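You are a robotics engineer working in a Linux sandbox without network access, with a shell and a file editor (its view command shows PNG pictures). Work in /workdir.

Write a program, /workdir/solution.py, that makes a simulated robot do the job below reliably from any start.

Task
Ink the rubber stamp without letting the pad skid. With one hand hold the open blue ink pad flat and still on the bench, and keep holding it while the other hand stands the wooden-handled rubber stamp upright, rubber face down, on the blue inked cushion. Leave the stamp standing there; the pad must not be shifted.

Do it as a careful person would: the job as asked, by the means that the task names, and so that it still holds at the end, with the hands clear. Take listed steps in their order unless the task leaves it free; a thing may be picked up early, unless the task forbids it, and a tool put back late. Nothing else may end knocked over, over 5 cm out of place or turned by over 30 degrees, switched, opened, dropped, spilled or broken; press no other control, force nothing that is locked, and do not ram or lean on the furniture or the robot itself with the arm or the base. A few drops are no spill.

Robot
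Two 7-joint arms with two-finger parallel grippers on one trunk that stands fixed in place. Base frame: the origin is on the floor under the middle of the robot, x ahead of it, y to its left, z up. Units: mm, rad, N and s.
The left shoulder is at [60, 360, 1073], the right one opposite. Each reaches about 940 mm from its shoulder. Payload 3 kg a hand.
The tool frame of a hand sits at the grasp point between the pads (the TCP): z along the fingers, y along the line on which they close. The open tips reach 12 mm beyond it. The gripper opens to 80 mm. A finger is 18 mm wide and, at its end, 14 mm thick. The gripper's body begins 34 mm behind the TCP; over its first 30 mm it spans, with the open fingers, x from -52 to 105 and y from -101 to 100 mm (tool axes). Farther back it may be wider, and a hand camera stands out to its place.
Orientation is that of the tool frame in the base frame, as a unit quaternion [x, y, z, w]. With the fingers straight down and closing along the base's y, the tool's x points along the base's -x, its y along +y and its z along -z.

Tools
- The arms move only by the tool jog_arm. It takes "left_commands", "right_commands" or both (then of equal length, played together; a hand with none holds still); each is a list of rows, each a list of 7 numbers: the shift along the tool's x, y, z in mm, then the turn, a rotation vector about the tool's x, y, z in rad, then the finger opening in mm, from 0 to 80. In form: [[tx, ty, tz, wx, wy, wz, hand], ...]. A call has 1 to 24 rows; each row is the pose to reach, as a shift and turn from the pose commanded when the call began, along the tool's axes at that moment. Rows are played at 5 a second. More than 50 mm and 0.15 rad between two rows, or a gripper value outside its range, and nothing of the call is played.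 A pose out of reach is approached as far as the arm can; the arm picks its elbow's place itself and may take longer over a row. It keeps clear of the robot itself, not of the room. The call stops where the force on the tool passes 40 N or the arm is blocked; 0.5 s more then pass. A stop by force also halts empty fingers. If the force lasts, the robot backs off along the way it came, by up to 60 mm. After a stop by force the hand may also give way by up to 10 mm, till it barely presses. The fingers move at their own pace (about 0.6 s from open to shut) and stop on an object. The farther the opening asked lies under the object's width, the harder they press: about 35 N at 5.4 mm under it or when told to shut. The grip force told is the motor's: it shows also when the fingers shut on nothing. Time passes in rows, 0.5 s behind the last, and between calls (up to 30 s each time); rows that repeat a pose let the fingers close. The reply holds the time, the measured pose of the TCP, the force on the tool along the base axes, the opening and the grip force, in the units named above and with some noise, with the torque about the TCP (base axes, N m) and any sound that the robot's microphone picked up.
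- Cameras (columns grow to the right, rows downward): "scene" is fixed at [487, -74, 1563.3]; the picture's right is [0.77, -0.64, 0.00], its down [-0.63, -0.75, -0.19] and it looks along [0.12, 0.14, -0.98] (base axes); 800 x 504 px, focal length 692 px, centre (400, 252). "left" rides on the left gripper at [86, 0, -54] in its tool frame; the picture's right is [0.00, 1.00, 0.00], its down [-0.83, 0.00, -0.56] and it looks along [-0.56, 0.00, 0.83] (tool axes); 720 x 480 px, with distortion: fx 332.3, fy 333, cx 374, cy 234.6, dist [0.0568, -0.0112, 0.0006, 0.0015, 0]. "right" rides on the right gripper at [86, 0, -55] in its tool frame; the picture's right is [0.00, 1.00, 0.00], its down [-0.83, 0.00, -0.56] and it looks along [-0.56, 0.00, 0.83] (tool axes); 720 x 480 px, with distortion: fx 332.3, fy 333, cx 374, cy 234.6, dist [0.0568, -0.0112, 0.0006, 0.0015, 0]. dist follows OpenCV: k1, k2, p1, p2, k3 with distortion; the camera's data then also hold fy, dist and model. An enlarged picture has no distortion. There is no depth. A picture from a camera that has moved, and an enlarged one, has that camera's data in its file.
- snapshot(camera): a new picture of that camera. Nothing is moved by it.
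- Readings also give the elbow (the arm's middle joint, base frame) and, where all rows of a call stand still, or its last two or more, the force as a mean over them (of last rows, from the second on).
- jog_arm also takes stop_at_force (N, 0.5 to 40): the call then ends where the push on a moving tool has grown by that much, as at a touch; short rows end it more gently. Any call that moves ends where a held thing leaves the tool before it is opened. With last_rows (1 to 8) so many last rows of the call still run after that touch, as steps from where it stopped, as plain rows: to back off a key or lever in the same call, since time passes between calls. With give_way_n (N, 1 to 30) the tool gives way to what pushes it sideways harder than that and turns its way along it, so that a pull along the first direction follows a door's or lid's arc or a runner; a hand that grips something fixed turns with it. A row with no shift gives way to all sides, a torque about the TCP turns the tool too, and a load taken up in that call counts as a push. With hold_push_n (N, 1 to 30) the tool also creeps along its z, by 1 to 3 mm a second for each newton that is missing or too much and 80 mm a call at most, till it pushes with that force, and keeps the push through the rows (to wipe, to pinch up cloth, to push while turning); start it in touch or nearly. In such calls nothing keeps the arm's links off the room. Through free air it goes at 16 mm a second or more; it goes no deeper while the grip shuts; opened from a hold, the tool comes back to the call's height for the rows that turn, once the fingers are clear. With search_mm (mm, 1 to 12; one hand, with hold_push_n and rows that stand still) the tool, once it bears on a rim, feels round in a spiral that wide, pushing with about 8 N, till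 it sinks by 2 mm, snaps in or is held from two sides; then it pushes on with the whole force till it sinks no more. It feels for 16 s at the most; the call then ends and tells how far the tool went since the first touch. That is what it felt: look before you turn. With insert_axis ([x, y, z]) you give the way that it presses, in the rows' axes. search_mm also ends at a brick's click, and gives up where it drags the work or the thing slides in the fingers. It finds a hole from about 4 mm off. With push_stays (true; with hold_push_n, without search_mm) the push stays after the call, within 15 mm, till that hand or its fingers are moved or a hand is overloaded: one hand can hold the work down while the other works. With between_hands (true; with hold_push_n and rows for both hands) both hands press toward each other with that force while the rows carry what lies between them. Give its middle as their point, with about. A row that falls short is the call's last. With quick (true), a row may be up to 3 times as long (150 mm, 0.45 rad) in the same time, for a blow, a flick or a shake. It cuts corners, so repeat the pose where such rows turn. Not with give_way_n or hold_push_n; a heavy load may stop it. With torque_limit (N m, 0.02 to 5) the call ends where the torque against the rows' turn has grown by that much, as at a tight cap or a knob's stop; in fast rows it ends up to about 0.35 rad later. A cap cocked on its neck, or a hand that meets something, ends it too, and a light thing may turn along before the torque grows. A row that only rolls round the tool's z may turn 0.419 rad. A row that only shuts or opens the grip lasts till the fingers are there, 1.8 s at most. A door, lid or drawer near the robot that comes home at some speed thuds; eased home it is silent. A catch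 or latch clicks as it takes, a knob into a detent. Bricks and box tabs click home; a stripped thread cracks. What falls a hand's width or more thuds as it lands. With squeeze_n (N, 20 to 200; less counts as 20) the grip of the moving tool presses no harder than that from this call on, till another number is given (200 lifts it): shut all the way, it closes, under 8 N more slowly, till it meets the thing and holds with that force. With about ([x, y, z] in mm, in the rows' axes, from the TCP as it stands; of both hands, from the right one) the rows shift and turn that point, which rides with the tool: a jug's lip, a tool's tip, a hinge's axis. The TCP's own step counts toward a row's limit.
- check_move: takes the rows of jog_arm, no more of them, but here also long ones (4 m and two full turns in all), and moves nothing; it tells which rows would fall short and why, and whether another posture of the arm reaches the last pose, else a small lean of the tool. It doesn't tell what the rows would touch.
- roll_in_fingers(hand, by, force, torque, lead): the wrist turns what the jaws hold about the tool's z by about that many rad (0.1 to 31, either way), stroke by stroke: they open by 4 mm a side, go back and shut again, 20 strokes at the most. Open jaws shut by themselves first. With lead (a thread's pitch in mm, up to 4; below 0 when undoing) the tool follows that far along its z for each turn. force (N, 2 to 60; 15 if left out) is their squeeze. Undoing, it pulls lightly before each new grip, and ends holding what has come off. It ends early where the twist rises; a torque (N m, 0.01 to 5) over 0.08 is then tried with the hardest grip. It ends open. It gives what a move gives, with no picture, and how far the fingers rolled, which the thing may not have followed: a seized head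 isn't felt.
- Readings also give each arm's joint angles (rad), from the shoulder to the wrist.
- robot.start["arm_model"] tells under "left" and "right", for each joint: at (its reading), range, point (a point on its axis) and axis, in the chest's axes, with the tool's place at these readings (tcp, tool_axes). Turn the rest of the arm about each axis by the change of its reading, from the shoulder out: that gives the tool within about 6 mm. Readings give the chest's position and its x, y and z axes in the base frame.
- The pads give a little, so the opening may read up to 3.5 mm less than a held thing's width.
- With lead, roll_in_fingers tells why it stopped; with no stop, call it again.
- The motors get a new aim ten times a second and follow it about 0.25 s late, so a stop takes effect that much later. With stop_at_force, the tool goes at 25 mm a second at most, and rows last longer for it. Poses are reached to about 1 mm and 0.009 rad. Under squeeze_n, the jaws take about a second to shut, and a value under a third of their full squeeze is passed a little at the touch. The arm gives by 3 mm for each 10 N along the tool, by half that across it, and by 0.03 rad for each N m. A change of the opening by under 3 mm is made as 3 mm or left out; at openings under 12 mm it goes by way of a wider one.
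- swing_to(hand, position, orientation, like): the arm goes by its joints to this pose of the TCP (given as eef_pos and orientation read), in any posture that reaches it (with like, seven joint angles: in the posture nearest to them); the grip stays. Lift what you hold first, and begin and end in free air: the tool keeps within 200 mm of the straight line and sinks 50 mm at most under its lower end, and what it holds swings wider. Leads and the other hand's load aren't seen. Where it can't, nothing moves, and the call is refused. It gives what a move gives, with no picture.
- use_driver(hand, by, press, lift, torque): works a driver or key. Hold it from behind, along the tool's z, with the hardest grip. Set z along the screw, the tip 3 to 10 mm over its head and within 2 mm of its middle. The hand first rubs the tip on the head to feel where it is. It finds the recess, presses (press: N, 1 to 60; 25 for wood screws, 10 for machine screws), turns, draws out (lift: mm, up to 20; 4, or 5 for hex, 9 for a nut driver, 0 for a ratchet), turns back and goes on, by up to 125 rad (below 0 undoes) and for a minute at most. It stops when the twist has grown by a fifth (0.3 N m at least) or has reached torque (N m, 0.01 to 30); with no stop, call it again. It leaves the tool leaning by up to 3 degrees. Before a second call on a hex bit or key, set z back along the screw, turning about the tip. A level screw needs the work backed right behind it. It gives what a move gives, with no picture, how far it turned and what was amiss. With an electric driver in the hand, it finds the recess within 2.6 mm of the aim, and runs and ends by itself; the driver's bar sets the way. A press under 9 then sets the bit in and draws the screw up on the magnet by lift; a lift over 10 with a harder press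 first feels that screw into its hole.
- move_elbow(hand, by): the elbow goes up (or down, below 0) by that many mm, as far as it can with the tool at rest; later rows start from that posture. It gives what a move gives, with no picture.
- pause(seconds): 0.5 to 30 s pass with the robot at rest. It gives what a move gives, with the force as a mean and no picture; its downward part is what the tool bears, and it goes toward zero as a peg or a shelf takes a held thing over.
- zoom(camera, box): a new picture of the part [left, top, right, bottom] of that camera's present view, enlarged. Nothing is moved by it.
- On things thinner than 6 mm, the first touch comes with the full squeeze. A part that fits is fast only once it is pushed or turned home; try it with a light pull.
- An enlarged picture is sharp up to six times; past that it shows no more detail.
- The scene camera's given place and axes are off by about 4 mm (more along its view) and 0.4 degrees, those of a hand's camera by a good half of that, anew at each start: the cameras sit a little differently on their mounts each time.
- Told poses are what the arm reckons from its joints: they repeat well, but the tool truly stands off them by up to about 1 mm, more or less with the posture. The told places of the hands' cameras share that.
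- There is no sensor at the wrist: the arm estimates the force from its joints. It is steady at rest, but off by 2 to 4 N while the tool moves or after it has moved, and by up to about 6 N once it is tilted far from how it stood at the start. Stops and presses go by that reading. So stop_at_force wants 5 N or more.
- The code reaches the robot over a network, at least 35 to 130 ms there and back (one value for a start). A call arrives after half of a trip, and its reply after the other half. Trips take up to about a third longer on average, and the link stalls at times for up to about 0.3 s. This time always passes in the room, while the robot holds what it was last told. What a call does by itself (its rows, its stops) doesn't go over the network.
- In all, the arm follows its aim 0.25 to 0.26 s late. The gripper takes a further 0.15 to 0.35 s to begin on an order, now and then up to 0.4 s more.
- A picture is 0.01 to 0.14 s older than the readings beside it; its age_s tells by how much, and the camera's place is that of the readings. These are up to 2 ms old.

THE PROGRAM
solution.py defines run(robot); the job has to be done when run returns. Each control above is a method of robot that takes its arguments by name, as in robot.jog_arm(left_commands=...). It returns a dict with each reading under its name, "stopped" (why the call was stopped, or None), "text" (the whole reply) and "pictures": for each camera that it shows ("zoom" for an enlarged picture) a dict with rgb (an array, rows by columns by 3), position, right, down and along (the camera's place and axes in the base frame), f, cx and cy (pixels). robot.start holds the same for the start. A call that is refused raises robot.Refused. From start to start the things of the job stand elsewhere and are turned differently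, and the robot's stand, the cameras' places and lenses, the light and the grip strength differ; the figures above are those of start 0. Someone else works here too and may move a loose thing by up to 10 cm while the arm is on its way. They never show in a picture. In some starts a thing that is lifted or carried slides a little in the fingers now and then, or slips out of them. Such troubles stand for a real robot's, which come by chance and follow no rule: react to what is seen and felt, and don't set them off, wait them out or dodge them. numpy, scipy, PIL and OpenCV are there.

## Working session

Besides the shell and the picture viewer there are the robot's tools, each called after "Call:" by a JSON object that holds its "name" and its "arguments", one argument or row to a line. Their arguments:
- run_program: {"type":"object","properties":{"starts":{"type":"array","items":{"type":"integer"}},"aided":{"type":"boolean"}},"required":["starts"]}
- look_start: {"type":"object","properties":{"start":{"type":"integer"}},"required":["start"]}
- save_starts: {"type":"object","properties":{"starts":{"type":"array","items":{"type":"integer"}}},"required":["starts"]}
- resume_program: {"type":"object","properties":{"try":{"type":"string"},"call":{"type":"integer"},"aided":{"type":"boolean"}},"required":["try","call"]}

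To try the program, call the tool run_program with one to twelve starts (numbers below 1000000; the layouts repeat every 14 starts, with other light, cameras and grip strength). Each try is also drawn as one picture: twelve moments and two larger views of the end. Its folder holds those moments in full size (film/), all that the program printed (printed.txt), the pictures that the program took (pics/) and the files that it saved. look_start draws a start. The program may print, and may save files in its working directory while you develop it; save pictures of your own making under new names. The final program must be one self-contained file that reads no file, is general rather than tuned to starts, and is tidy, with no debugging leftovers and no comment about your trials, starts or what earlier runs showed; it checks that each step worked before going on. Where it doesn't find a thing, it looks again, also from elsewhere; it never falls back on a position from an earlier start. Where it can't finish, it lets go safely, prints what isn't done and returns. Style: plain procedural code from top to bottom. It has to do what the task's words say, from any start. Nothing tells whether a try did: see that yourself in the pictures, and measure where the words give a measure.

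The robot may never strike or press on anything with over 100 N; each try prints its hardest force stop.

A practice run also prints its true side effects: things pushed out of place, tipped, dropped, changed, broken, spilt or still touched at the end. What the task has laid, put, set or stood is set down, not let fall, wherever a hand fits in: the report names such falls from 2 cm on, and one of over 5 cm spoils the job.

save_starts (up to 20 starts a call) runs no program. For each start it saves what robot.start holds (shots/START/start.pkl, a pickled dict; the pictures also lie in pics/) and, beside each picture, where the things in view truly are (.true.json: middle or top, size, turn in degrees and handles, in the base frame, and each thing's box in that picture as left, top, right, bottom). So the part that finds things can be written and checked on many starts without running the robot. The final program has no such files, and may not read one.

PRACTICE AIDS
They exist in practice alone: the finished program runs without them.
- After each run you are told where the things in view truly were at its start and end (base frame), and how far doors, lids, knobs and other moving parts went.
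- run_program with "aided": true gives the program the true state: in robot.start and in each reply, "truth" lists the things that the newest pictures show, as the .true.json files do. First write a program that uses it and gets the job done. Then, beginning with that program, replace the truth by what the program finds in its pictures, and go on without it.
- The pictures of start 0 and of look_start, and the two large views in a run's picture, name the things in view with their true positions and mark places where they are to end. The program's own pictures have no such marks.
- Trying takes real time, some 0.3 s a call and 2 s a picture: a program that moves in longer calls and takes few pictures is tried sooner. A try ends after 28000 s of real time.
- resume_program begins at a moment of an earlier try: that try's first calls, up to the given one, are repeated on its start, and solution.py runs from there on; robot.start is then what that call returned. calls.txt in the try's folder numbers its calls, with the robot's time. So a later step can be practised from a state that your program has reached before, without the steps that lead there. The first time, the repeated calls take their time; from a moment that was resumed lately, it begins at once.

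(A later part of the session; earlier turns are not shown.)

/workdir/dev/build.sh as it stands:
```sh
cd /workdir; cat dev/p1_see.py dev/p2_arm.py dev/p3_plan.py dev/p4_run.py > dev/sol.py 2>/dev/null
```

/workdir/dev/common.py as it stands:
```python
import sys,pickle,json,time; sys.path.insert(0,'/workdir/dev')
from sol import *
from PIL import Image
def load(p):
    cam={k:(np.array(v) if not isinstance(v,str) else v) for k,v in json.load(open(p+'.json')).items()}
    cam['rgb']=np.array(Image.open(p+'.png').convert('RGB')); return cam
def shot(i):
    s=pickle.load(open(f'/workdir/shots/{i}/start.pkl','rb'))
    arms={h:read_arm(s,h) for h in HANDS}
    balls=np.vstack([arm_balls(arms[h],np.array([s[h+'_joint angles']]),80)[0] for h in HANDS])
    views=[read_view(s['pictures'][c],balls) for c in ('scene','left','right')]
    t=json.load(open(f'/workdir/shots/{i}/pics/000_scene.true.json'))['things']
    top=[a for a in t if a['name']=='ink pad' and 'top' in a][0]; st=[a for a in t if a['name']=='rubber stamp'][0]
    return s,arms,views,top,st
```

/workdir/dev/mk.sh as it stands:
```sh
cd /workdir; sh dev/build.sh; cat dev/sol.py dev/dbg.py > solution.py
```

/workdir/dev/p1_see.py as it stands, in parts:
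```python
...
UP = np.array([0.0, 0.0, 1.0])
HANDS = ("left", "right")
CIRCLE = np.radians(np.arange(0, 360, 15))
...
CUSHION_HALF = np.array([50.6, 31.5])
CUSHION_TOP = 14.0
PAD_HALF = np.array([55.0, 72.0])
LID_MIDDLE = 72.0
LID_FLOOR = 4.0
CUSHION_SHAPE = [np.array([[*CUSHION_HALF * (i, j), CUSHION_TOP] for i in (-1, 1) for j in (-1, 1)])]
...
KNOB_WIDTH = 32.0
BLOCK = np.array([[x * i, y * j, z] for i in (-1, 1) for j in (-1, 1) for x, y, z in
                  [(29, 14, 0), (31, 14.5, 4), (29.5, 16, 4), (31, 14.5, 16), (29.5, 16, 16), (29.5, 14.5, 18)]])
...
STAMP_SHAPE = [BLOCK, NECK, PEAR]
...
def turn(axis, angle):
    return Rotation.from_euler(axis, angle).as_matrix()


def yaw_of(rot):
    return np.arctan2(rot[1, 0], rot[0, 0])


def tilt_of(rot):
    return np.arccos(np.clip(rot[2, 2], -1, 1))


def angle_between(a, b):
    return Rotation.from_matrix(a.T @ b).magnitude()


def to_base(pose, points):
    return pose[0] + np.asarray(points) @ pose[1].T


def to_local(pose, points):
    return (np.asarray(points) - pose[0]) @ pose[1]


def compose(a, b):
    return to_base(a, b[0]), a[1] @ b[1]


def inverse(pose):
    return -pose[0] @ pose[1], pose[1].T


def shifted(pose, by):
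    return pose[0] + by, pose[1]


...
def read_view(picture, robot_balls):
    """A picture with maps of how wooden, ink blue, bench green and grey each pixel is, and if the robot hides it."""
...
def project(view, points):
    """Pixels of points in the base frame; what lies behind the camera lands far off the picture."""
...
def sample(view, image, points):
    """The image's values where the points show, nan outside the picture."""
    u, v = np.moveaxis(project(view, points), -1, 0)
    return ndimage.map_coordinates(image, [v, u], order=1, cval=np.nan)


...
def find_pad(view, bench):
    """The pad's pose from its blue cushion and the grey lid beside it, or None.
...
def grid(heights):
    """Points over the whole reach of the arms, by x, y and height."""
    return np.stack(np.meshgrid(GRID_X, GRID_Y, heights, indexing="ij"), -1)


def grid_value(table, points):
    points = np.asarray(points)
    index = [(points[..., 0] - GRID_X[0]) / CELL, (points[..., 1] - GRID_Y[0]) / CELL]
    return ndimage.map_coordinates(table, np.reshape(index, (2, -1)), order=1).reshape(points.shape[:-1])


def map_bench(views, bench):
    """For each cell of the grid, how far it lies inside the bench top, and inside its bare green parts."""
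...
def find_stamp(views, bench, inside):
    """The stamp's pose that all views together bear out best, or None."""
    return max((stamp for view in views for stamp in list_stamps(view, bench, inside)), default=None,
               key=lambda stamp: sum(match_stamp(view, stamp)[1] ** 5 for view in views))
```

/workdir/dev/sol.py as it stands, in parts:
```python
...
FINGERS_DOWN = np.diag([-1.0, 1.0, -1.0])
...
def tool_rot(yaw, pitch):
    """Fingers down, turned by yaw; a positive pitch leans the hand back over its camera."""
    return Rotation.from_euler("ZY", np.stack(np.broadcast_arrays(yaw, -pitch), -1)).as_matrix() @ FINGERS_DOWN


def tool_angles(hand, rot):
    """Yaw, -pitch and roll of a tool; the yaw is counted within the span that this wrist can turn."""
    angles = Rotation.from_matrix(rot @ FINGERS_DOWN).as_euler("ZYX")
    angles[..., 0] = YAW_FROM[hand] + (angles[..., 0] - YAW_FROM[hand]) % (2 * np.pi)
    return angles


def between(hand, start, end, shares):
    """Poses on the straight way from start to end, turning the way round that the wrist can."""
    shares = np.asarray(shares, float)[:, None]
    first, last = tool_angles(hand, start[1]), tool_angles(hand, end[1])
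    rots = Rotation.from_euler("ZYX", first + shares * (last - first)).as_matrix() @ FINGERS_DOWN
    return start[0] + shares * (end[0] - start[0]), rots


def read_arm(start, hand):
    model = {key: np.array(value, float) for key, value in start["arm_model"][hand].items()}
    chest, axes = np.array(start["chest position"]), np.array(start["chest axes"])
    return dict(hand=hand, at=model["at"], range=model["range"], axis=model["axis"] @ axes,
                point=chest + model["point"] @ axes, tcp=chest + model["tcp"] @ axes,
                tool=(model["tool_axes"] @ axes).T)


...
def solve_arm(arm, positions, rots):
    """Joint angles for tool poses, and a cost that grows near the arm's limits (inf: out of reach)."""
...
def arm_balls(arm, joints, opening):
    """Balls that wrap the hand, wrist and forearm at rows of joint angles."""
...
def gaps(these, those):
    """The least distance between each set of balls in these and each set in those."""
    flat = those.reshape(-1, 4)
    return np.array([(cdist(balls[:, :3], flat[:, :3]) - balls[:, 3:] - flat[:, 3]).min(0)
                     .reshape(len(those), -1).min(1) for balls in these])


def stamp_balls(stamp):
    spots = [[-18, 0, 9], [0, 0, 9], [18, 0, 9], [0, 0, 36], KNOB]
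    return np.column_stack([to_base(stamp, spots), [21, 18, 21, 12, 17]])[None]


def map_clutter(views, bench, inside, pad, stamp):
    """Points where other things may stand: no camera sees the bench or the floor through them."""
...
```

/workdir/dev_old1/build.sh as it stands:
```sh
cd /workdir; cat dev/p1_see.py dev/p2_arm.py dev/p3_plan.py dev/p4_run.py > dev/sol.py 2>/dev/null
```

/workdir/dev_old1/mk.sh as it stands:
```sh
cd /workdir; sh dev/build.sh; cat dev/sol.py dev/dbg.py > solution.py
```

```bash
cd /workdir && cat > dev/p3_plan.py <<'E'


# ---------------------------------------------------------------- planning

CARRY_HEIGHT = 30.0
TRAVEL_HEIGHT = 125.0
RELEASE_OPENING = 56.0
PARK = {"left": (np.array([430.0, 450.0, 1050.0]), FINGERS_DOWN),
        "right": (np.array([430.0, -450.0, 1050.0]), FINGERS_DOWN)}
HAND_CORNERS = np.array([[x, y * side, z] for side in (-1, 1) for x, y, z in
                         [(20, 101, -34), (-20, 101, -34), (-52, 21, -44), (100, 14, -48), (114, 14, -67)]], float)

# All grasps of the knob that are considered, as poses of the tool in the stamp's frame.
GRASP_YAWS, GRASP_LEANS = (angles.ravel() for angles in np.meshgrid(
    CIRCLE, np.radians([-45, -35, -22, -10, 0, 10, 20, 30, 38, 45])))
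GRASP_ROTS = tool_rot(GRASP_YAWS, GRASP_LEANS)
GRASP_PLACES = KNOB - 1.5 * UP - 3 * GRASP_ROTS[:, :, 2]


def other(hand):
    return HANDS[hand == "left"]


def tool_pose(job, hand):
    return np.array(job["now"][hand + "_eef_pos"]), Rotation.from_quat(job["now"][hand + "_orientation"]).as_matrix()


def over_pad(pad, points, margin):
    return np.all(np.abs(to_local(pad, points)[..., :2] - [0, LID_MIDDLE / 2]) < PAD_HALF + margin, -1)


def judge(job, hand, positions, rots, opening):
    """The cost of each tool pose (reach, limits, other things, the bench) and the arm's balls there."""
    joints, cost = solve_arm(job["arms"][hand], positions, rots)
    balls = arm_balls(job["arms"][hand], joints, opening)
    room = (job["clutter"].query(balls[..., :3], distance_upper_bound=110)[0] - balls[..., 3]).min(1)
    tips = np.array([[x, side * (opening / 2 + 14), 12] for x in (-9, 9) for side in (-1, 1)])
    for corners, over_bench, over_the_pad in ((HAND_CORNERS, 15, 24), (tips, 1, 17 if opening else 1)):
        corners = positions[:, None] + corners @ rots.transpose(0, 2, 1)
        lowest = job["bench"] + np.where(over_pad(job["pad"], corners, 5), over_the_pad, over_bench)
        cost[np.any(corners[..., 2] < lowest, 1)] = np.inf
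    return cost + (25 - room).clip(0) + 4 * (5 - room).clip(0), balls


def judge_way(job, hand, poses, opening):
    legs = [between(hand, a, b, np.linspace(0, 1, 7)) for a, b in zip(poses, poses[1:])]
    cost, balls = judge(job, hand, *map(np.concatenate, zip(*legs)), opening)
    return cost.max(), balls


def gap_cost(gap):
    return np.where(gap < 4, np.inf, (35 - gap).clip(0) + 4 * (18 - gap).clip(0))


def trail_cost(job, places):
    """The cost of carrying the stamp to places on the bench, by the length and by what stands near the way."""
    start = job["stamp"][0]
    room = job["clutter"].query(np.linspace(start + CARRY_HEIGHT * UP, places, 12))[0].min(0)
    return 2 * (45 - room).clip(0) + 0.04 * np.linalg.norm(places - start, axis=-1)


def cheapest(options, count):
    return sorted((option for option in options if np.isfinite(option[0])), key=lambda option: option[0])[:count]


def approach(pick):
    return [shifted(pick, TRAVEL_HEIGHT * UP), shifted(pick, 30 * UP - 35 * pick[1][:, 2])]


def leaving(pose, aside):
    """The way of the open hand off the knob, and then out from beside the other hand."""
    backed = shifted(pose, -42 * pose[1][:, 2])
    return [backed, shifted(backed, 0.3 * aside + 25 * UP), shifted(backed, aside + 70 * UP)]


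def judge_picks(job, hand):
    """The cost of each grasp of the stamp where it is; of a stamp in the hand, only its present grasp counts."""
    if job["carrier"]:
        return np.where(np.all(GRASP_ROTS == job["grasp"][1], (1, 2)) & (hand == job["carrier"]), 0, np.inf)
    rots = job["stamp"][1] @ GRASP_ROTS
    cost = judge(job, hand, to_base(job["stamp"], GRASP_PLACES), rots, 80)[0]
    return cost + 2 * np.abs(tool_angles(hand, rots)[:, 0]) + 25 * GRASP_LEANS ** 2


def judge_fetch(job, hand, grasp):
    """The cost of the hand's way to the stamp, with the other hand parked."""
    if job["carrier"]:
        return 0.0
    pick = compose(job["stamp"], grasp)
    cost, balls = judge_way(job, hand, [tool_pose(job, hand), *approach(pick), pick], 80)
    return 0.5 * cost + gap_cost(gaps(job["parked"][other(hand)], balls).min() - 10)


def list_grasps(job, hand):
    """Ways to take the stamp by its knob and stand it on the cushion: cost, grasp, goal and the arm's balls."""
    pad, pick_costs = job["pad"], judge_picks(job, hand)
    pick_yaws, set_yaws = (tool_angles(hand, pose[1] @ GRASP_ROTS)[:, 0] for pose in (job["stamp"], pad))
    options = []
    for along in (-10, 0, 10):
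        middle = np.array([along, 0, CUSHION_TOP])
        set_costs, balls = judge(job, hand, to_base(pad, middle + GRASP_PLACES), pad[1] @ GRASP_ROTS, RELEASE_OPENING)
        for i in np.flatnonzero(np.isfinite(set_costs)):
            twists = GRASP_YAWS[i] - GRASP_YAWS
            askew = np.abs(np.sin(twists))
            costs = pick_costs + 4 * np.abs(pick_yaws - set_yaws[i]) + 70 * askew
            costs[(askew > 0.3) | (GRASP_LEANS != GRASP_LEANS[i])] = np.inf
            k = costs.argmin()
            options.append((costs[k] + set_costs[i] + 0.8 * abs(along), (GRASP_PLACES[k], GRASP_ROTS[k]),
                            (middle, turn("z", twists[k])), balls[i]))
    return cheapest(options, 160)


def list_holds(job, hand):
    """Ways to press both fingertips on the pad's open lid: cost, hold and the arm's balls."""
    pad = job["pad"]
    xs, ys, yaws, leans = (values.ravel() for values in np.meshgrid(
        [-33, 0, 33], LID_MIDDLE + np.array([-12, 0, 14]), CIRCLE, np.radians([-40, -32, -20, -8, 4, 15, 24])))
    spots = np.column_stack([xs, ys, LID_FLOOR + 7 * np.abs(np.sin(leans))])
    rots = tool_rot(yaws, leans)
    places = spots - 12 * rots[:, :, 2]
    cost, balls = judge(job, hand, to_base(pad, places), pad[1] @ rots, 0)
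    cost += 25 * leans ** 2 + 2 * np.abs(tool_angles(hand, pad[1] @ rots)[:, 0]) + 0.1 * np.hypot(xs, ys - LID_MIDDLE)
    cost += 8 * (8 - grid_value(job["inside"], to_base(pad, spots))).clip(0)
    cost += gap_cost(gaps(stamp_balls(shifted(pad, CUSHION_TOP * UP)), balls)[0] - 5)
    return cheapest(zip(cost, zip(places, rots), balls), 450)


def list_pairs(job, stamper):
    """The best grasps and holds such that both hands fit side by side at the pad."""
    grasps, holds = list_grasps(job, stamper), list_holds(job, other(stamper))
    if not grasps or not holds:
        return []
    costs = gap_cost(gaps(np.array([grasp[-1] for grasp in grasps]), np.array([hold[-1] for hold in holds])))
    costs += np.add.outer([grasp[0] for grasp in grasps], [hold[0] for hold in holds])
    return [dict(cost=costs[i, j], stamper=stamper, holder=other(stamper),
                 grasp=grasps[i][1], goal=grasps[i][2], hold=holds[j][1])
            for i in np.argsort(costs.min(1))[:8] for j in np.argsort(costs[i])[:5:4] if np.isfinite(costs[i, j])]


def add_ways(job, plan):
    """Choose where the stamp waits beside the pad while the other hand comes, and add the cost of all ways."""
    stamper, holder, pad = plan["stamper"], plan["holder"], job["pad"]
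    hold, goal = compose(pad, plan["hold"]), compose(pad, plan["goal"])
    lifted, down = shifted(compose(job["stamp"], plan["grasp"]), CARRY_HEIGHT * UP), compose(goal, plan["grasp"])
    over = shifted(down, (CARRY_HEIGHT - CUSHION_TOP) * UP)
    come_cost, come = judge_way(job, holder, [PARK[holder], shifted(hold, TRAVEL_HEIGHT * UP), hold], 0)
    common = plan["cost"] + 0.5 * come_cost + judge_fetch(job, stamper, plan["grasp"])
    best = dict(plan, cost=np.inf)
    for angle, distance in ((angle, distance) for angle in CIRCLE[::2] for distance in (120, 170)):
        aside = distance * np.array([np.cos(angle), np.sin(angle), 0])
        foot = goal[0] + aside
        if over_pad(pad, foot, 45) or grid_value(job["inside"], foot) < 40 or not np.isfinite(common):
            continue
        carry_cost, carry = judge_way(job, stamper, [lifted, shifted(over, aside), over], KNOB_WIDTH)
        leave_cost, leave = judge_way(job, stamper, [down, *leaving(down, aside), PARK[stamper]], RELEASE_OPENING)
        cost = (common + 0.5 * max(carry_cost, leave_cost) + trail_cost(job, foot) + 0.04 * distance
                + gap_cost(min(gaps(carry[7:8], come).min(), gaps(job["parked"][holder], carry).min()) - 10)
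                + 0.5 * gap_cost(min(gaps(come[-1:], carry[7:]).min(), gaps(come[-1:], leave).min())))
        if cost < best["cost"]:
            best = dict(plan, cost=cost, aside=aside)
    return best


def list_plans(job):
    plans = []
    for pair in sorted(list_pairs(job, "left") + list_pairs(job, "right"), key=lambda pair: pair["cost"]):
        if len(plans) >= 5 and pair["cost"] + 15 > min(plan["cost"] for plan in plans):
            break
        plans.append(add_ways(job, pair))
    return sorted((plan for plan in plans if np.isfinite(plan["cost"])), key=lambda plan: plan["cost"])


def list_restands(job):
    """Ways to stand the stamp on a bare place that both hands reach: cost, hand, grasp and the stamp's new pose."""
    spots = grid([job["bench"]])[::6, ::6, 0][job["bare"][::6, ::6] > 48]
    spot_costs = trail_cost(job, spots) + 100 * over_pad(job["pad"], spots, 70)
    for hand in HANDS:
        spot_costs += 0.5 * judge(job, hand, spots + KNOB, np.tile(FINGERS_DOWN, (len(spots), 1, 1)), 80)[0].clip(0, 90)
    which, yaws = (values.ravel() for values in np.meshgrid(np.argsort(spot_costs)[:12], CIRCLE))
    turns, options = turn("z", yaws[:, None]), []
    for hand in HANDS:
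        for pick_cost, place, rot in cheapest(zip(judge_picks(job, hand), GRASP_PLACES, GRASP_ROTS), 5):
            lifted = shifted(compose(job["stamp"], (place, rot)), CARRY_HEIGHT * UP)
            costs = judge(job, hand, spots[which] + turns @ place, turns @ rot, RELEASE_OPENING)[0] + spot_costs[which]
            costs += 4 * np.abs(tool_angles(hand, turns @ rot)[:, 0] - tool_angles(hand, lifted[1])[0])
            goal = spots[which[costs.argmin()]], turns[costs.argmin()]
            carry_cost = judge_way(job, hand, [lifted, shifted(compose(goal, (place, rot)), CARRY_HEIGHT * UP)], 0)[0]
            options.append((pick_cost + costs.min() + 0.5 * carry_cost + judge_fetch(job, hand, (place, rot)),
                            hand, (place, rot), goal))
    return cheapest(options, 5)
E
cat > dev/p4_run.py <<'E'


# ---------------------------------------------------------------- moving

class Setback(Exception):
    """A step didn't work as it should; the job is begun anew."""


def as_rows(origin, poses, opening):
    return [[*to_local(origin, position).tolist(), *Rotation.from_matrix(origin[1].T @ rot).as_rotvec().tolist(),
             float(opening)] for position, rot in poses]


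def take_readings(job, reply):
    job["now"] = reply
    if job["carrier"] and reply[job["carrier"] + "_gripper_width"] < 0.6 * KNOB_WIDTH:
        job["carrier"] = None
        raise Setback("the stamp isn't between the fingers")


def jog(job, hand, poses, opening, **options):
    rows = as_rows(tool_pose(job, hand), poses, opening)
    take_readings(job, job["robot"].jog_arm(**{hand + "_commands": rows}, **options))
    return job["now"]["stopped"]


def move(job, hand, poses, opening, step=36.0, **options):
    """Go through the poses on straight legs of step mm a row, and check that the hand has arrived."""
    way = []
    for start, end in zip([tool_pose(job, hand), *poses], poses):
        swing = np.abs(tool_angles(hand, end[1]) - tool_angles(hand, start[1])).sum()
        count = int(max(np.linalg.norm(end[0] - start[0]) / step, swing / min(0.12, step / 200))) + 1
        way += zip(*between(hand, start, end, np.arange(1, count + 1) / count))
    for first in range(0, len(way), 24):
        part = way[first:first + 24]
        stopped = jog(job, hand, part, opening, **options)
        position, rot = tool_pose(job, hand)
        if stopped or np.linalg.norm(position - part[-1][0]) > 12 or angle_between(rot, part[-1][1]) > 0.06:
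            raise Setback(f"the {hand} hand didn't get where it should ({stopped or 'it fell short'})")


def set_fingers(job, hand, opening):
    jog(job, hand, [tool_pose(job, hand)] * 3, opening)


def lower_to_touch(job, hand, pose):
    """Lower the shut hand slowly till it meets something near pose; after a stop higher up, it feels on."""
    for _ in range(3):
        height = tool_pose(job, hand)[0][2] - pose[0][2]
        stopped = jog(job, hand, [shifted(pose, z * UP) for z in np.linspace(height, -11, 15)[1:]], 0, stop_at_force=5)
        if not stopped or tool_pose(job, hand)[0][2] < pose[0][2] + 6:
            return bool(stopped)
    return False


def park(job, hand):
    """Take an empty hand straight up from whatever it is near, and then back beside the trunk."""
    pose = tool_pose(job, hand)
    if job["bench"] is not None and pose[0][2] < job["bench"] + TRAVEL_HEIGHT:
        opening = np.clip(job["now"][hand + "_gripper_width"], 0, 80)
        move(job, hand, [shifted(pose, 20 * UP), shifted(pose, TRAVEL_HEIGHT * UP)], opening, step=24)
    if np.linalg.norm(pose[0] - PARK[hand][0]) > 10:
        move(job, hand, [PARK[hand]], 80)


# ---------------------------------------------------------------- looking

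CAMERAS = ("scene", *HANDS)
LOOKOUTS = [(520, 220, 0.0), (700, 260, 0.0), (560, 330, 0.9)]


def as_view(job, picture):
    return read_view(picture, np.vstack([arm_balls(job["arms"][hand], np.array([job["now"][hand + "_joint angles"]]),
                                                   job["now"][hand + "_gripper_width"])[0] for hand in HANDS]))


def look(job, camera):
    take_readings(job, job["robot"].snapshot(camera=camera))
    return as_view(job, job["now"]["pictures"][camera])


def look_around(job):
    """Yield all views so far: first with the empty hands parked, then from one lookout after another."""
    for hand in sorted(HANDS, key=lambda hand: -tool_pose(job, hand)[0][2]):
        if hand != job["carrier"]:
            park(job, hand)
    views = [look(job, camera) for camera in CAMERAS]
    yield views
    for x, y, yaw in () if job["carrier"] else LOOKOUTS:
        for hand, side in zip(HANDS, (1, -1)):
            move(job, hand, [(np.array([x, side * y, PARK[hand][0][2]]), tool_rot(side * yaw, 0))], 80)
        views += [look(job, hand) for hand in HANDS]
        yield views


def survey(job, views):
    """Find the pad, the stamp, the bench and what else stands on it; False if pad or stamp doesn't show."""
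    pads = [pad for pad in (find_pad(view, job["bench"]) for view in views) if pad is not None]
    if not pads:
        return False
    bench = job["bench"] if job["bench"] is not None else np.median([pad[0][2] for pad in pads])
    pad = np.append(pads[0][0][:2], bench), pads[0][1]
    inside, bare = map_bench(views, bench)
    if job["carrier"]:
        stamp = compose(tool_pose(job, job["carrier"]), inverse(job["grasp"]))
        job.update(pad=pad, bare=bare, stamp=shifted(stamp, -CARRY_HEIGHT * UP))
        return True
    stamp = find_stamp(views, bench, inside)
    if stamp is None:
        return False
    job.update(bench=bench, pad=pad, inside=inside, bare=bare, stamp=stamp,
               clutter=cKDTree(map_clutter(views, bench, inside, pad, stamp)))
    return True


def cushion_in_sight(view, pad):
    """The share of the cushion that the robot doesn't hide, less for a view from low down."""
    spots = to_base(pad, [[x, y, CUSHION_TOP] for x in range(-50, 51, 10) for y in range(-30, 31, 10)])
    sight = view["position"] - spots
    return np.mean((sample(view, view["clear"], spots) > 0.5) * sight[:, 2] / np.linalg.norm(sight, axis=1))


def match_pad(view, pad):
    return fit_shape(view, "blue", CUSHION_SHAPE, pad, [4, 4, 3, 0, 0, 0.05], size=200, must_show=0.3)


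def check_pad(job, cameras):
    """Measure the pad again, if one of the cameras shows enough of it."""
    view = max((look(job, camera) for camera in cameras), key=lambda view: cushion_in_sight(view, job["pad"]))
    if cushion_in_sight(view, job["pad"]) > 0.3:
        pad, contrast = match_pad(view, job["pad"])
        if contrast < 0.7 or np.linalg.norm((pad[0] - job["pad"][0])[:2]) > 20:
            raise Setback("the pad isn't where it was")
        job["pad"] = np.append(pad[0][:2], job["bench"]), pad[1]


def measure_grasp(job):
    """The tool's pose in the frame of the held stamp, which may have slid in the fingers."""
    view, tool = look(job, job["carrier"]), tool_pose(job, job["carrier"])
    stamp, contrast = fit_shape(view, "wood", STAMP_SHAPE, compose(tool, inverse(job["grasp"])),
                                [3, 3, 3, 0.08, 0.08, 0.08], KNOB, size=150, must_show=0.5)
    return compose(inverse(stamp), tool)


# ---------------------------------------------------------------- the steps of the job

def choose_plan(job):
    """The cheapest plan that the robot itself also finds within reach, or None."""
    for plan in list_plans(job)[:8] if tilt_of(job["stamp"][1]) < 0.5 else ():
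        stamper, holder = plan["stamper"], plan["holder"]
        pick, hold = compose(job["stamp"], plan["grasp"]), compose(job["pad"], plan["hold"])
        down = compose(compose(job["pad"], plan["goal"]), plan["grasp"])
        wait = shifted(down, plan["aside"] + CARRY_HEIGHT * UP)
        keys = {stamper: [tool_pose(job, stamper), shifted(pick, TRAVEL_HEIGHT * UP), pick, wait, wait, wait, down],
                holder: [PARK[holder]] * 4 + [shifted(hold, TRAVEL_HEIGHT * UP), hold, hold]}
        commands = {}
        for hand, poses in keys.items():
            origin = tool_pose(job, hand)
            legs = [between(hand, a, b, [1 / 3, 2 / 3, 1]) for a, b in zip([origin, *poses], poses)]
            commands[hand + "_commands"] = as_rows(origin, [pose for leg in legs for pose in zip(*leg)],
                                                   KNOB_WIDTH if hand == stamper else 0)
        if "fall short" not in job["robot"].check_move(**commands)["text"]:
            return plan
    return None


def pick_up_stamp(job, hand, grasp):
    park(job, other(hand))
    move(job, hand, approach(compose(job["stamp"], grasp)), 80)
    for least_contrast, farthest in ((0.7, 35), (0.6, 12)):
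        stamp, contrast = fit_shape(look(job, hand), "wood", STAMP_SHAPE, job["stamp"], [5, 5, 5, 0, 0, 0.12],
                                    KNOB, size=150, must_show=0.7)
        if contrast < least_contrast or np.linalg.norm(stamp[0] - job["stamp"][0]) > farthest:
            raise Setback("the stamp isn't where it was")
        job["stamp"] = stamp
        move(job, hand, [compose(stamp, grasp)], 80, step=10, stop_at_force=9)
    if tilt_of(stamp[1]) < 0.5 and not over_pad(job["pad"], stamp[0], 30):
        job["bench"] = job["pad"][0][2] = stamp[0][2]
    set_fingers(job, hand, 0)
    job.update(carrier=hand, grasp=grasp)
    move(job, hand, [shifted(tool_pose(job, hand), CARRY_HEIGHT * UP)], 0, step=10)


def let_go(job):
    hand, job["carrier"] = job["carrier"], None
    set_fingers(job, hand, RELEASE_OPENING)
    if job["now"][hand + "_gripper_width"] < KNOB_WIDTH + 12:
        set_fingers(job, hand, 80)


def stand_on_bench(job):
    """Stand the stamp on a bare part of the bench, where it can be taken with a better grasp."""
    for _, hand, grasp, goal in list_restands(job)[:1]:
        if not job["carrier"]:
            pick_up_stamp(job, hand, grasp)
        move(job, hand, [shifted(compose(goal, grasp), CARRY_HEIGHT * UP)], 0, step=20)
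        lower_to_touch(job, hand, compose(goal, grasp))
        let_go(job)


def hold_pad(job, plan):
    hand = plan["holder"]
    for height in (TRAVEL_HEIGHT, 45):
        move(job, hand, [shifted(compose(job["pad"], plan["hold"]), height * UP)], 80)
        check_pad(job, CAMERAS)
    hold = compose(job["pad"], plan["hold"])
    set_fingers(job, hand, 0)
    move(job, hand, [shifted(hold, 22 * UP)], 0, step=12)
    if not lower_to_touch(job, hand, hold):
        raise Setback("the fingers didn't meet the pad's lid")
    tool = tool_pose(job, hand)
    jog(job, hand, [tool] * 8, 0, hold_push_n=8, push_stays=True, insert_axis=(-UP @ tool[1]).tolist())


def stand_on_cushion(job, plan):
    hand = plan["stamper"]
    for _ in range(2):
        measure_grasp(job)
        down = compose(compose(job["pad"], plan["goal"]), plan["grasp"])
        move(job, hand, [shifted(down, (CARRY_HEIGHT - CUSHION_TOP) * UP)], 0, step=16)
        check_pad(job, [hand])
    if not lower_to_touch(job, hand, down):
        raise Setback("the stamp didn't meet the cushion")
    let_go(job)


def ink_stamp(job, plan):
    stamper, holder = plan["stamper"], plan["holder"]
    if not job["carrier"]:
        pick_up_stamp(job, stamper, plan["grasp"])
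    down = compose(compose(job["pad"], plan["goal"]), plan["grasp"])
    wait = shifted(down, plan["aside"] + (CARRY_HEIGHT - CUSHION_TOP) * UP)
    move(job, stamper, [wait], 0, step=24)
    try:
        hold_pad(job, plan)
        try:
            stand_on_cushion(job, plan)
        finally:
            if job["carrier"]:
                move(job, stamper, [shifted(wait, -plan["aside"]), wait], 0, step=16)
            else:
                way = leaving(tool_pose(job, stamper), plan["aside"])[:1] + leaving(down, plan["aside"])[1:]
                move(job, stamper, way, RELEASE_OPENING, step=16)
                park(job, stamper)
    finally:
        park(job, holder)


def stamp_stands_on_cushion(job, plan):
    for views in look_around(job):
        view = max(views, key=lambda view: cushion_in_sight(view, job["pad"]))
        if cushion_in_sight(view, job["pad"]) > 0.6:
            break
    pad, pad_contrast = match_pad(view, job["pad"])
    stamp, stamp_contrast = fit_shape(view, "wood", STAMP_SHAPE, compose(pad, plan["goal"]), [4, 4, 0, 0, 0, 0.1], size=150)
    face = to_local(pad, to_base(stamp, BLOCK[BLOCK[:, 2] == 0]))[:, :2]
    return min(pad_contrast, stamp_contrast) > 0.7 and np.all(np.abs(face) < CUSHION_HALF)


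def run(robot):
    arms = {hand: read_arm(robot.start, hand) for hand in HANDS}
    job = dict(robot=robot, now=robot.start, arms=arms, bench=None, carrier=None)
    job["parked"] = {hand: arm_balls(arms[hand], solve_arm(arms[hand], *(part[None] for part in PARK[hand]))[0], 80)
                     for hand in HANDS}
    found = survey(job, [as_view(job, robot.start["pictures"][camera]) for camera in CAMERAS])
    for attempt in range(8):
        try:
            if not (found and attempt == 0) and not any(survey(job, views) for views in look_around(job)):
                raise Setback("the pad or the stamp isn't to be seen")
            plan = choose_plan(job)
            if plan is None:
                stand_on_bench(job)
                continue
            ink_stamp(job, plan)
            if stamp_stands_on_cushion(job, plan):
                print("The stamp stands on the cushion.")
                return
        except (Setback, robot.Refused) as setback:
            print("Beginning anew:", setback)
E
cat > dev/dbg.py <<'E'

# ---- development wrappers
_T={}
def _truth():
    t=_T.get('truth') or []
    st=[a for a in t if a['name']=='rubber stamp']; top=[a for a in t if a['name']=='ink pad' and 'top' in a]
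    return (st[0] if st else None),(top[0] if top else None)
class _Proxy:
    def __init__(s,r): s.r=r; s.start=r.start; s.Refused=r.Refused; s.n=0; _T['truth']=r.start.get('truth')
    def __getattr__(s,name):
        f=getattr(s.r,name)
        def g(**kw):
            r=f(**kw); s.n+=1
            if r.get('truth') and r.get('pictures'): _T['truth']=r['truth']
            if name=='check_move': print(f'[{s.n}] check:',r['text'][:300])
            elif name in('jog_arm','pause'):
                hs=[h for h in HANDS if h+'_commands' in kw] or HANDS
                o={k:v for k,v in kw.items() if 'commands' not in k and k!='insert_axis'}
                for h in hs: print(f"[{s.n}] {r['time']:.1f} {h[0]} n{len(kw.get(h+'_commands',[]))} {r[h+'_eef_pos']} F{r[h+'_wrist_force']} w{r[h+'_gripper_width']} g{r[h+'_grip_force']}",o or '',r['stopped'] or '', ('| other F%s press %s'%(r[other(h)+'_wrist_force'],r.get(other(h)+'_still pressing with')) if r.get(other(h)+'_still pressing with') else ''), {k:v for k,v in r.items() if 'sound' in k or 'heard' in k} or '')
            return r
        return g
_look=look
def look(job,camera):
    v=_look(job,camera); v['name']=camera; v['truth']=_T.get('truth'); return v
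_fit=fit_shape
def fit_shape(view,colour,shape,pose,free,*a,**k):
    p,c=_fit(view,colour,shape,pose,free,*a,**k)
    if k.get('size',0)>=150:
        if view.get('truth'): _T['truth']=view['truth']
        st,top=_truth(); e=''
        if colour=='wood':
            if st: e='err %s yaw %.0f true tilt %s'%((to_base(p,[0,0,39])-st['centre']).round(1),(np.degrees(yaw_of(p[1]))-st['yaw']+90)%180-90,st['tilt'])
        else:
            e='sight %.2f '%cushion_in_sight(view,pose)
            if top: e+='err %s yaw %.1f'%((p[0]+14*UP-top['top']).round(1),(np.degrees(yaw_of(p[1]))-top['yaw']+90)%180-90)
        _T['n']=_T.get('n',0)+1
        print('    fit%02d'%_T['n'],view.get('name',''),colour,p[0].round(1),'yaw %.0f tilt %.1f c %.2f'%(np.degrees(yaw_of(p[1])),np.degrees(tilt_of(p[1])),c),'moved',(p[0]-pose[0]).round(1),e)
        im=view['rgb'].copy()
        for part in shape: cv2.polylines(im,[cv2.convexHull(np.int32(project(view,to_base(p,part))*16))],True,(255,0,255),1,cv2.LINE_AA,4)
        cv2.imwrite('fit%02d.jpg'%_T['n'],im[...,::-1])
    return p,c
_choose=choose_plan
def choose_plan(job):
    P=_choose(job); A=lambda h,R:np.degrees(tool_angles(h,R)[:2]*[1,-1]).round()
    print('STATE pad',job['pad'][0].round(),round(np.degrees(yaw_of(job['pad'][1]))),'stamp',job['stamp'][0].round(),'tilt',round(np.degrees(tilt_of(job['stamp'][1]))),'carrier',job['carrier'])
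    if P is None: print('PLAN none'); return P
    S,H=P['stamper'],P['holder']
    print('PLAN',S,'cost %.0f'%P['cost'],'pick',A(S,job['stamp'][1]@P['grasp'][1]),'set',A(S,job['pad'][1]@P['goal'][1]@P['grasp'][1]),'hold',A(H,job['pad'][1]@P['hold'][1]),P['hold'][0].round(),'goal',P['goal'][0],'aside',P['aside'].round(),'bench %.1f'%job['bench'])
    return P
_run=run
def run(robot): _run(_Proxy(robot))
E
cat > dev/t4.py <<'E'
from common import *
def mkjob(i,pad=None,stamp=None):
    s,arms,views,top,st=shot(i)
    p=(np.array(top['top'])-14*UP,turn('z',np.radians(top['yaw']))); q=(np.array(st['centre'])-39*UP,turn('z',np.radians(st['yaw'])))
    inside,bare=map_bench(views,720)
    C=map_clutter(views,720,inside,p,q)
    job=dict(arms=arms,bench=720,inside=inside,bare=bare,pad=pad or p,stamp=stamp or q,clutter=cKDTree(C),now=s,carrier=None)
    job["parked"] = {hand: arm_balls(arms[hand], solve_arm(arms[hand], *(part[None] for part in PARK[hand]))[0], 80) for hand in HANDS}
    return job
def show(job,P):
    S,H=P['stamper'],P['holder']
    pick=compose(job['stamp'],P['grasp']); st=compose(compose(job['pad'],P['goal']),P['grasp']); ho=compose(job['pad'],P['hold'])
    A=lambda h,p:np.degrees(tool_angles(h,p[1])[:2]*[1,-1]).round().astype(int)
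    cs,bs=judge(job,S,st[0][None],st[1][None],56); ch,bh=judge(job,H,ho[0][None],ho[1][None],0)
    q=lambda h,p:solve_arm(job['arms'][h],p[0][None],p[1][None])[0][0].round(1)
    room=lambda b:(job['clutter'].query(b[0,:,:3])[0]-b[0,:,3]).min()
    return f"{S[0]} cost {P['cost']:.0f} pick {A(S,pick)} set {A(S,st)} hold {A(H,ho)} goal {P['goal'][0][0]:.0f} {np.degrees(yaw_of(P['goal'][1])):.0f} at {P['hold'][0][:2].round()} gap {gaps(bs,bh)[0,0]:.0f} room {room(bs):.0f} {room(bh):.0f} aside {P['aside'][:2].round()} q4 {q(S,pick)[3]} {q(S,st)[3]} {q(H,ho)[3]}"
if __name__=='__main__':
  for i in range(int(sys.argv[1]),int(sys.argv[2])):
    job=mkjob(i); t0=time.time(); plans=list_plans(job)
    print(i,len(plans),show(job,plans[0]) if plans else None,'%.1fs'%(time.time()-t0),flush=True)
E
sh dev/mk.sh; export OMP_NUM_THREADS=1 OPENBLAS_NUM_THREADS=1; python3 dev/t4.py 0 7 > /tmp/a.txt & python3 dev/t4.py 7 14 > /tmp/b.txt; wait; cat /tmp/a.txt /tmp/b.txt
```

```text
0 5 r cost 36 pick [-11  20] set [131  20] hold [-64  24] goal 0 180 at [-1. 91.] gap 36 room 133 157 aside [120.   0.] q4 1.3 1.7 2.1 6.2s
1 5 l cost 45 pick [ 34 -22] set [ 58 -22] hold [28 24] goal 0 0 at [-35.  76.] gap 25 room 135 149 aside [  0. 120.] q4 1.2 1.0 1.8 6.6s
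2 8 l cost 133 pick [-14  30] set [-29  30] hold [-89 -40] goal -10 0 at [41. 60.] gap 18 room 20 53 aside [-104.   60.] q4 1.9 1.4 0.9 6.0s
3 5 r cost 47 pick [-11  20] set [56 20] hold [-94  24] goal 0 0 at [-37.  88.] gap 32 room 91 62 aside [  60. -104.] q4 1.6 2.0 1.0 3.6s
4 11 r cost 45 pick [110  30] set [97 30] hold [-83  24] goal 0 180 at [-2. 90.] gap 37 room 56 32 aside [120.   0.] q4 1.2 1.7 1.3 5.4s
5 5 l cost 62 pick [-37  38] set [-81  38] hold [69 24] goal 10 0 at [-36.  89.] gap 37 room 25 52 aside [  0. 120.] q4 1.9 0.9 1.6 3.0s
6 7 l cost 114 pick [ 78 -10] set [ 55 -10] hold [10 24] goal 0 0 at [-34.  91.] gap 19 room 40 7 aside [ 60. 104.] q4 0.8 1.0 2.1 3.8s
7 5 l cost 34 pick [-73  20] set [-62  20] hold [103  24] goal 0 0 at [35. 90.] gap 39 room 34 84 aside [  0. 170.] q4 2.0 1.7 1.1 2.8s
8 9 r cost 86 pick [10 38] set [81 38] hold [-54  24] goal -10 -180 at [-1. 91.] gap 36 room 50 49 aside [-104.  -60.] q4 1.0 0.8 1.0 4.7s
9 5 l cost 33 pick [-90  20] set [-103   20] hold [47 24] goal 0 0 at [-35.  90.] gap 36 room 86 59 aside [-60. 104.] q4 1.9 1.0 1.8 5.9s
10 8 r cost 92 pick [80 38] set [57 38] hold [-108   24] goal 10 0 at [-38.  73.] gap 33 room 86 12 aside [-104.  -60.] q4 1.4 1.3 1.2 6.5s
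11 10 l cost 50 pick [-3 20] set [-121   20] hold [29 15] goal 0 0 at [-34.  89.] gap 31 room 96 26 aside [  0. 120.] q4 1.9 1.0 2.2 5.2s
12 13 r cost 84 pick [ 3 30] set [86 30] hold [-64  24] goal -10 0 at [37. 88.] gap 26 room 50 46 aside [ -60. -104.] q4 1.4 0.9 1.3 7.5s
13 8 r cost 37 pick [86 20] set [109  20] hold [-41  24] goal 0 0 at [-1. 91.] gap 41 room 75 195 aside [  60. -104.] q4 1.0 1.3 1.7 4.6s
```

Call:
{"name": "run_program", "arguments": {
  "starts": [9,0],
  "aided": true
}}

```text
start 9: the program crashed; ended at 18 s after 4 calls; force stops 0; side effects: none; picture: runs/007_start9/film.png
truly, at the start (base frame, mm): ink pad middle [729.0, -18.0, 728.0], turned 107.0 degrees; rubber stamp middle [681.0, 209.0, 759.0], turned 120.0 degrees; ink pad top [764.0, -7.0, 734.0], turned 107.0 degrees; marker pen middle [800.0, -260.0, 729.0], turned 0.0 degrees; based vacuum jug middle [683.0, -498.0, 841.0], turned 78.0 degrees
truly, at the end (base frame, mm): ink pad middle [729.0, -18.0, 728.0], turned 107.0 degrees; rubber stamp middle [681.0, 209.0, 759.0], turned 120.0 degrees; ink pad top [764.0, -7.0, 734.0], turned 107.0 degrees; jug base middle [678.0, -522.0, 960.0], turned 78.0 degrees; based vacuum jug middle [683.0, -498.0, 841.0], turned 78.0 degrees; socket wrench middle [1000.0, 60.0, 756.0], turned -10.0 degrees; jug lid middle [679.0, -519.0, 729.0], turned to 0.0 degrees (shut 0.0, open 70.0)
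truly, parts that move: jug lid turns from 0 (shut) to 70 (open) degrees: 0 at the start, 0 to 0 on the way, 0 at the end
    fit01  blue [763.3  -7.9 712.2] yaw 108 tilt 0.0 c 0.94 moved [-0.  -0.2  1.8] sight 1.00 err [-0.7 -0.9 -7.8] yaw 0.6
    fit02  blue [764.6  -8.  718.6] yaw 107 tilt 0.0 c 0.94 moved [-0.3  0.1  0.1] sight 0.76 err [ 0.6 -1.  -1.4] yaw 0.2
[1] check: every row is in reach
STATE pad [763.  -8. 715.] 108 stamp [685. 214. 715.] tilt 0 carrier None
PLAN left cost 33 pick [-93.  20.] set [-102.   20.] hold [48. 24.] [-35.  90.  18.] goal [ 0.  0. 14.] aside [-60. 104.   0.] bench 715.4
[2] 13.8 r n10 [430.3, -450.1, 1049.5] F[-0.5, -0.4, -0.3] w79.9 g0.1    
[3] 18.3 l n19 [685.1, 227.3, 841.7] F[-0.9, 0.3, -1.0] w79.9 g0.0    
Traceback (most recent call last):
  File "solution.py", line 905, in run
    def run(robot): _run(_Proxy(robot))
                    ~~~~^^^^^^^^^^^^^^^
  File "solution.py", line 849, in run
    ink_stamp(job, plan)
    ~~~~~~~~~^^^^^^^^^^^
  File "solution.py", line 805, in ink_stamp
    pick_up_stamp(job, stamper, plan["grasp"])
    ~~~~~~~~~~~~~^^^^^^^^^^^^^^^^^^^^^^^^^^^^^
  File "solution.py", line 746, in pick_up_stamp
    stamp, contrast = fit_shape(look(job, hand), "wood", STAMP_SHAPE, job["stamp"], [5, 5, 5, 0, 0, 0.12],
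                                ~~~~^^^^^^^^^^^
  File "solution.py", line 878, in look
    v=_look(job,camera); v['name']=camera; v['truth']=_T.get('truth'); return v
  File "solution.py", line 654, in look
    return as_view(job, job["now"]["pictures"][camera])
  File "solution.py", line 648, in as_view
    return read_view(picture, np.vstack([arm_balls(job["arms"][hand], np.array([job["now"][hand + "_joint angles"]]),
                                                                                ~~~~~~~~~~^^^^^^^^^^^^^^^^^^^^^^^^
KeyError: 'left_joint angles'

start 0: the program crashed; ended at 15 s after 4 calls; force stops 0; side effects: none; picture: runs/007_start0/film.png
truly, at the start (base frame, mm): ink pad middle [605.0, 35.0, 728.0], turned 11.0 degrees; rubber stamp middle [762.0, 11.0, 759.0], turned 49.0 degrees; ink pad top [612.0, -1.0, 734.0], turned 11.0 degrees; marker pen middle [750.0, -260.0, 729.0], turned 0.0 degrees; based vacuum jug middle [633.0, -498.0, 841.0], turned 78.0 degrees; jug lid middle [629.0, -519.0, 729.0], turned to 0.0 degrees (shut 0.0, open 70.0); socket wrench middle [950.0, 60.0, 756.0], turned -10.0 degrees
truly, at the end (base frame, mm): ink pad middle [605.0, 35.0, 728.0], turned 11.0 degrees; rubber stamp middle [762.0, 11.0, 759.0], turned 49.0 degrees; ink pad top [612.0, -1.0, 734.0], turned 11.0 degrees; socket wrench middle [950.0, 60.0, 756.0], turned -10.0 degrees; marker pen middle [750.0, -260.0, 729.0], turned 0.0 degrees
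truly, parts that move: jug lid turns from 0 (shut) to 70 (open) degrees: 0 at the start, 0 to 0 on the way, 0 at the end
    fit01  blue [613.    2.7 723.2] yaw 12 tilt 0.0 c 0.95 moved [-0.1 -0.   1.7] sight 0.98 err [1.  3.7 3.2] yaw 0.5
    fit02  blue [614.1  -3.6 714.2] yaw 11 tilt 0.0 c 0.96 moved [ 0.3 -0.3 -0.6] sight 0.80 err [ 2.1 -2.6 -5.8] yaw 0.3
    fit03  blue [615.8   0.9 716.2] yaw 11 tilt 0.0 c 0.94 moved [-0.5 -0.6  0.7] sight 0.69 err [ 3.8  1.9 -3.8] yaw 0.4
[1] check: every row is in reach
STATE pad [613.   3. 716.] 12 stamp [766.  15. 716.] tilt 0 carrier None
PLAN right cost 37 pick [-12.  20.] set [132.  20.] hold [-63.  24.] [-1. 91. 18.] goal [ 0.  0. 14.] aside [120.   0.   0.] bench 716.2
[2] 11.7 l n9 [430.7, 449.2, 1049.9] F[2.4, -1.5, 2.3] w80.0 g0.1    
[3] 14.7 r n12 [752.9, 18.5, 842.4] F[-2.4, 1.3, 0.2] w80.0 g0.0    
Traceback (most recent call last):
  File "solution.py", line 905, in run
    def run(robot): _run(_Proxy(robot))
                    ~~~~^^^^^^^^^^^^^^^
  File "solution.py", line 849, in run
    ink_stamp(job, plan)
    ~~~~~~~~~^^^^^^^^^^^
  File "solution.py", line 805, in ink_stamp
    pick_up_stamp(job, stamper, plan["grasp"])
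    ~~~~~~~~~~~~~^^^^^^^^^^^^^^^^^^^^^^^^^^^^^
  File "solution.py", line 746, in pick_up_stamp
    stamp, contrast = fit_shape(look(job, hand), "wood", STAMP_SHAPE, job["stamp"], [5, 5, 5, 0, 0, 0.12],
                                ~~~~^^^^^^^^^^^
  File "solution.py", line 878, in look
    v=_look(job,camera); v['name']=camera; v['truth']=_T.get('truth'); return v
  File "solution.py", line 654, in look
    return as_view(job, job["now"]["pictures"][camera])
  File "solution.py", line 648, in as_view
    return read_view(picture, np.vstack([arm_balls(job["arms"][hand], np.array([job["now"][hand + "_joint angles"]]),
                                                                                ~~~~~~~~~~^^^^^^^^^^^^^^^^^^^^^^^^
KeyError: 'left_joint angles'
```

```bash
cd /workdir && python3 - <<'E'
p=open('dev/p4_run.py').read()
p=p.replace('''    take_readings(job, job["robot"].snapshot(camera=camera))
    return as_view(job, job["now"]["pictures"][camera])
''','''    return as_view(job, job["robot"].snapshot(camera=camera)["pictures"][camera])
''')
old=p[p.index('def take_readings'):p.index('def move(')]
new='''def jog(job, hand, poses, opening, **options):
    """Play the poses as rows of one call; tells why the call was stopped, if it was."""
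    job["now"] = job["robot"].jog_arm(**{hand + "_commands": as_rows(tool_pose(job, hand), poses, opening)}, **options)
    if job["carrier"] and job["now"][job["carrier"] + "_gripper_width"] < 0.6 * KNOB_WIDTH:
        job["carrier"] = None
        raise Setback("the stamp isn't between the fingers")
    return job["now"]["stopped"]


'''
p=p.replace(old,new)
open('dev/p4_run.py','w').write(p)
E
sh dev/mk.sh; wc -l dev/sol.py
```

```text
849 dev/sol.py
```

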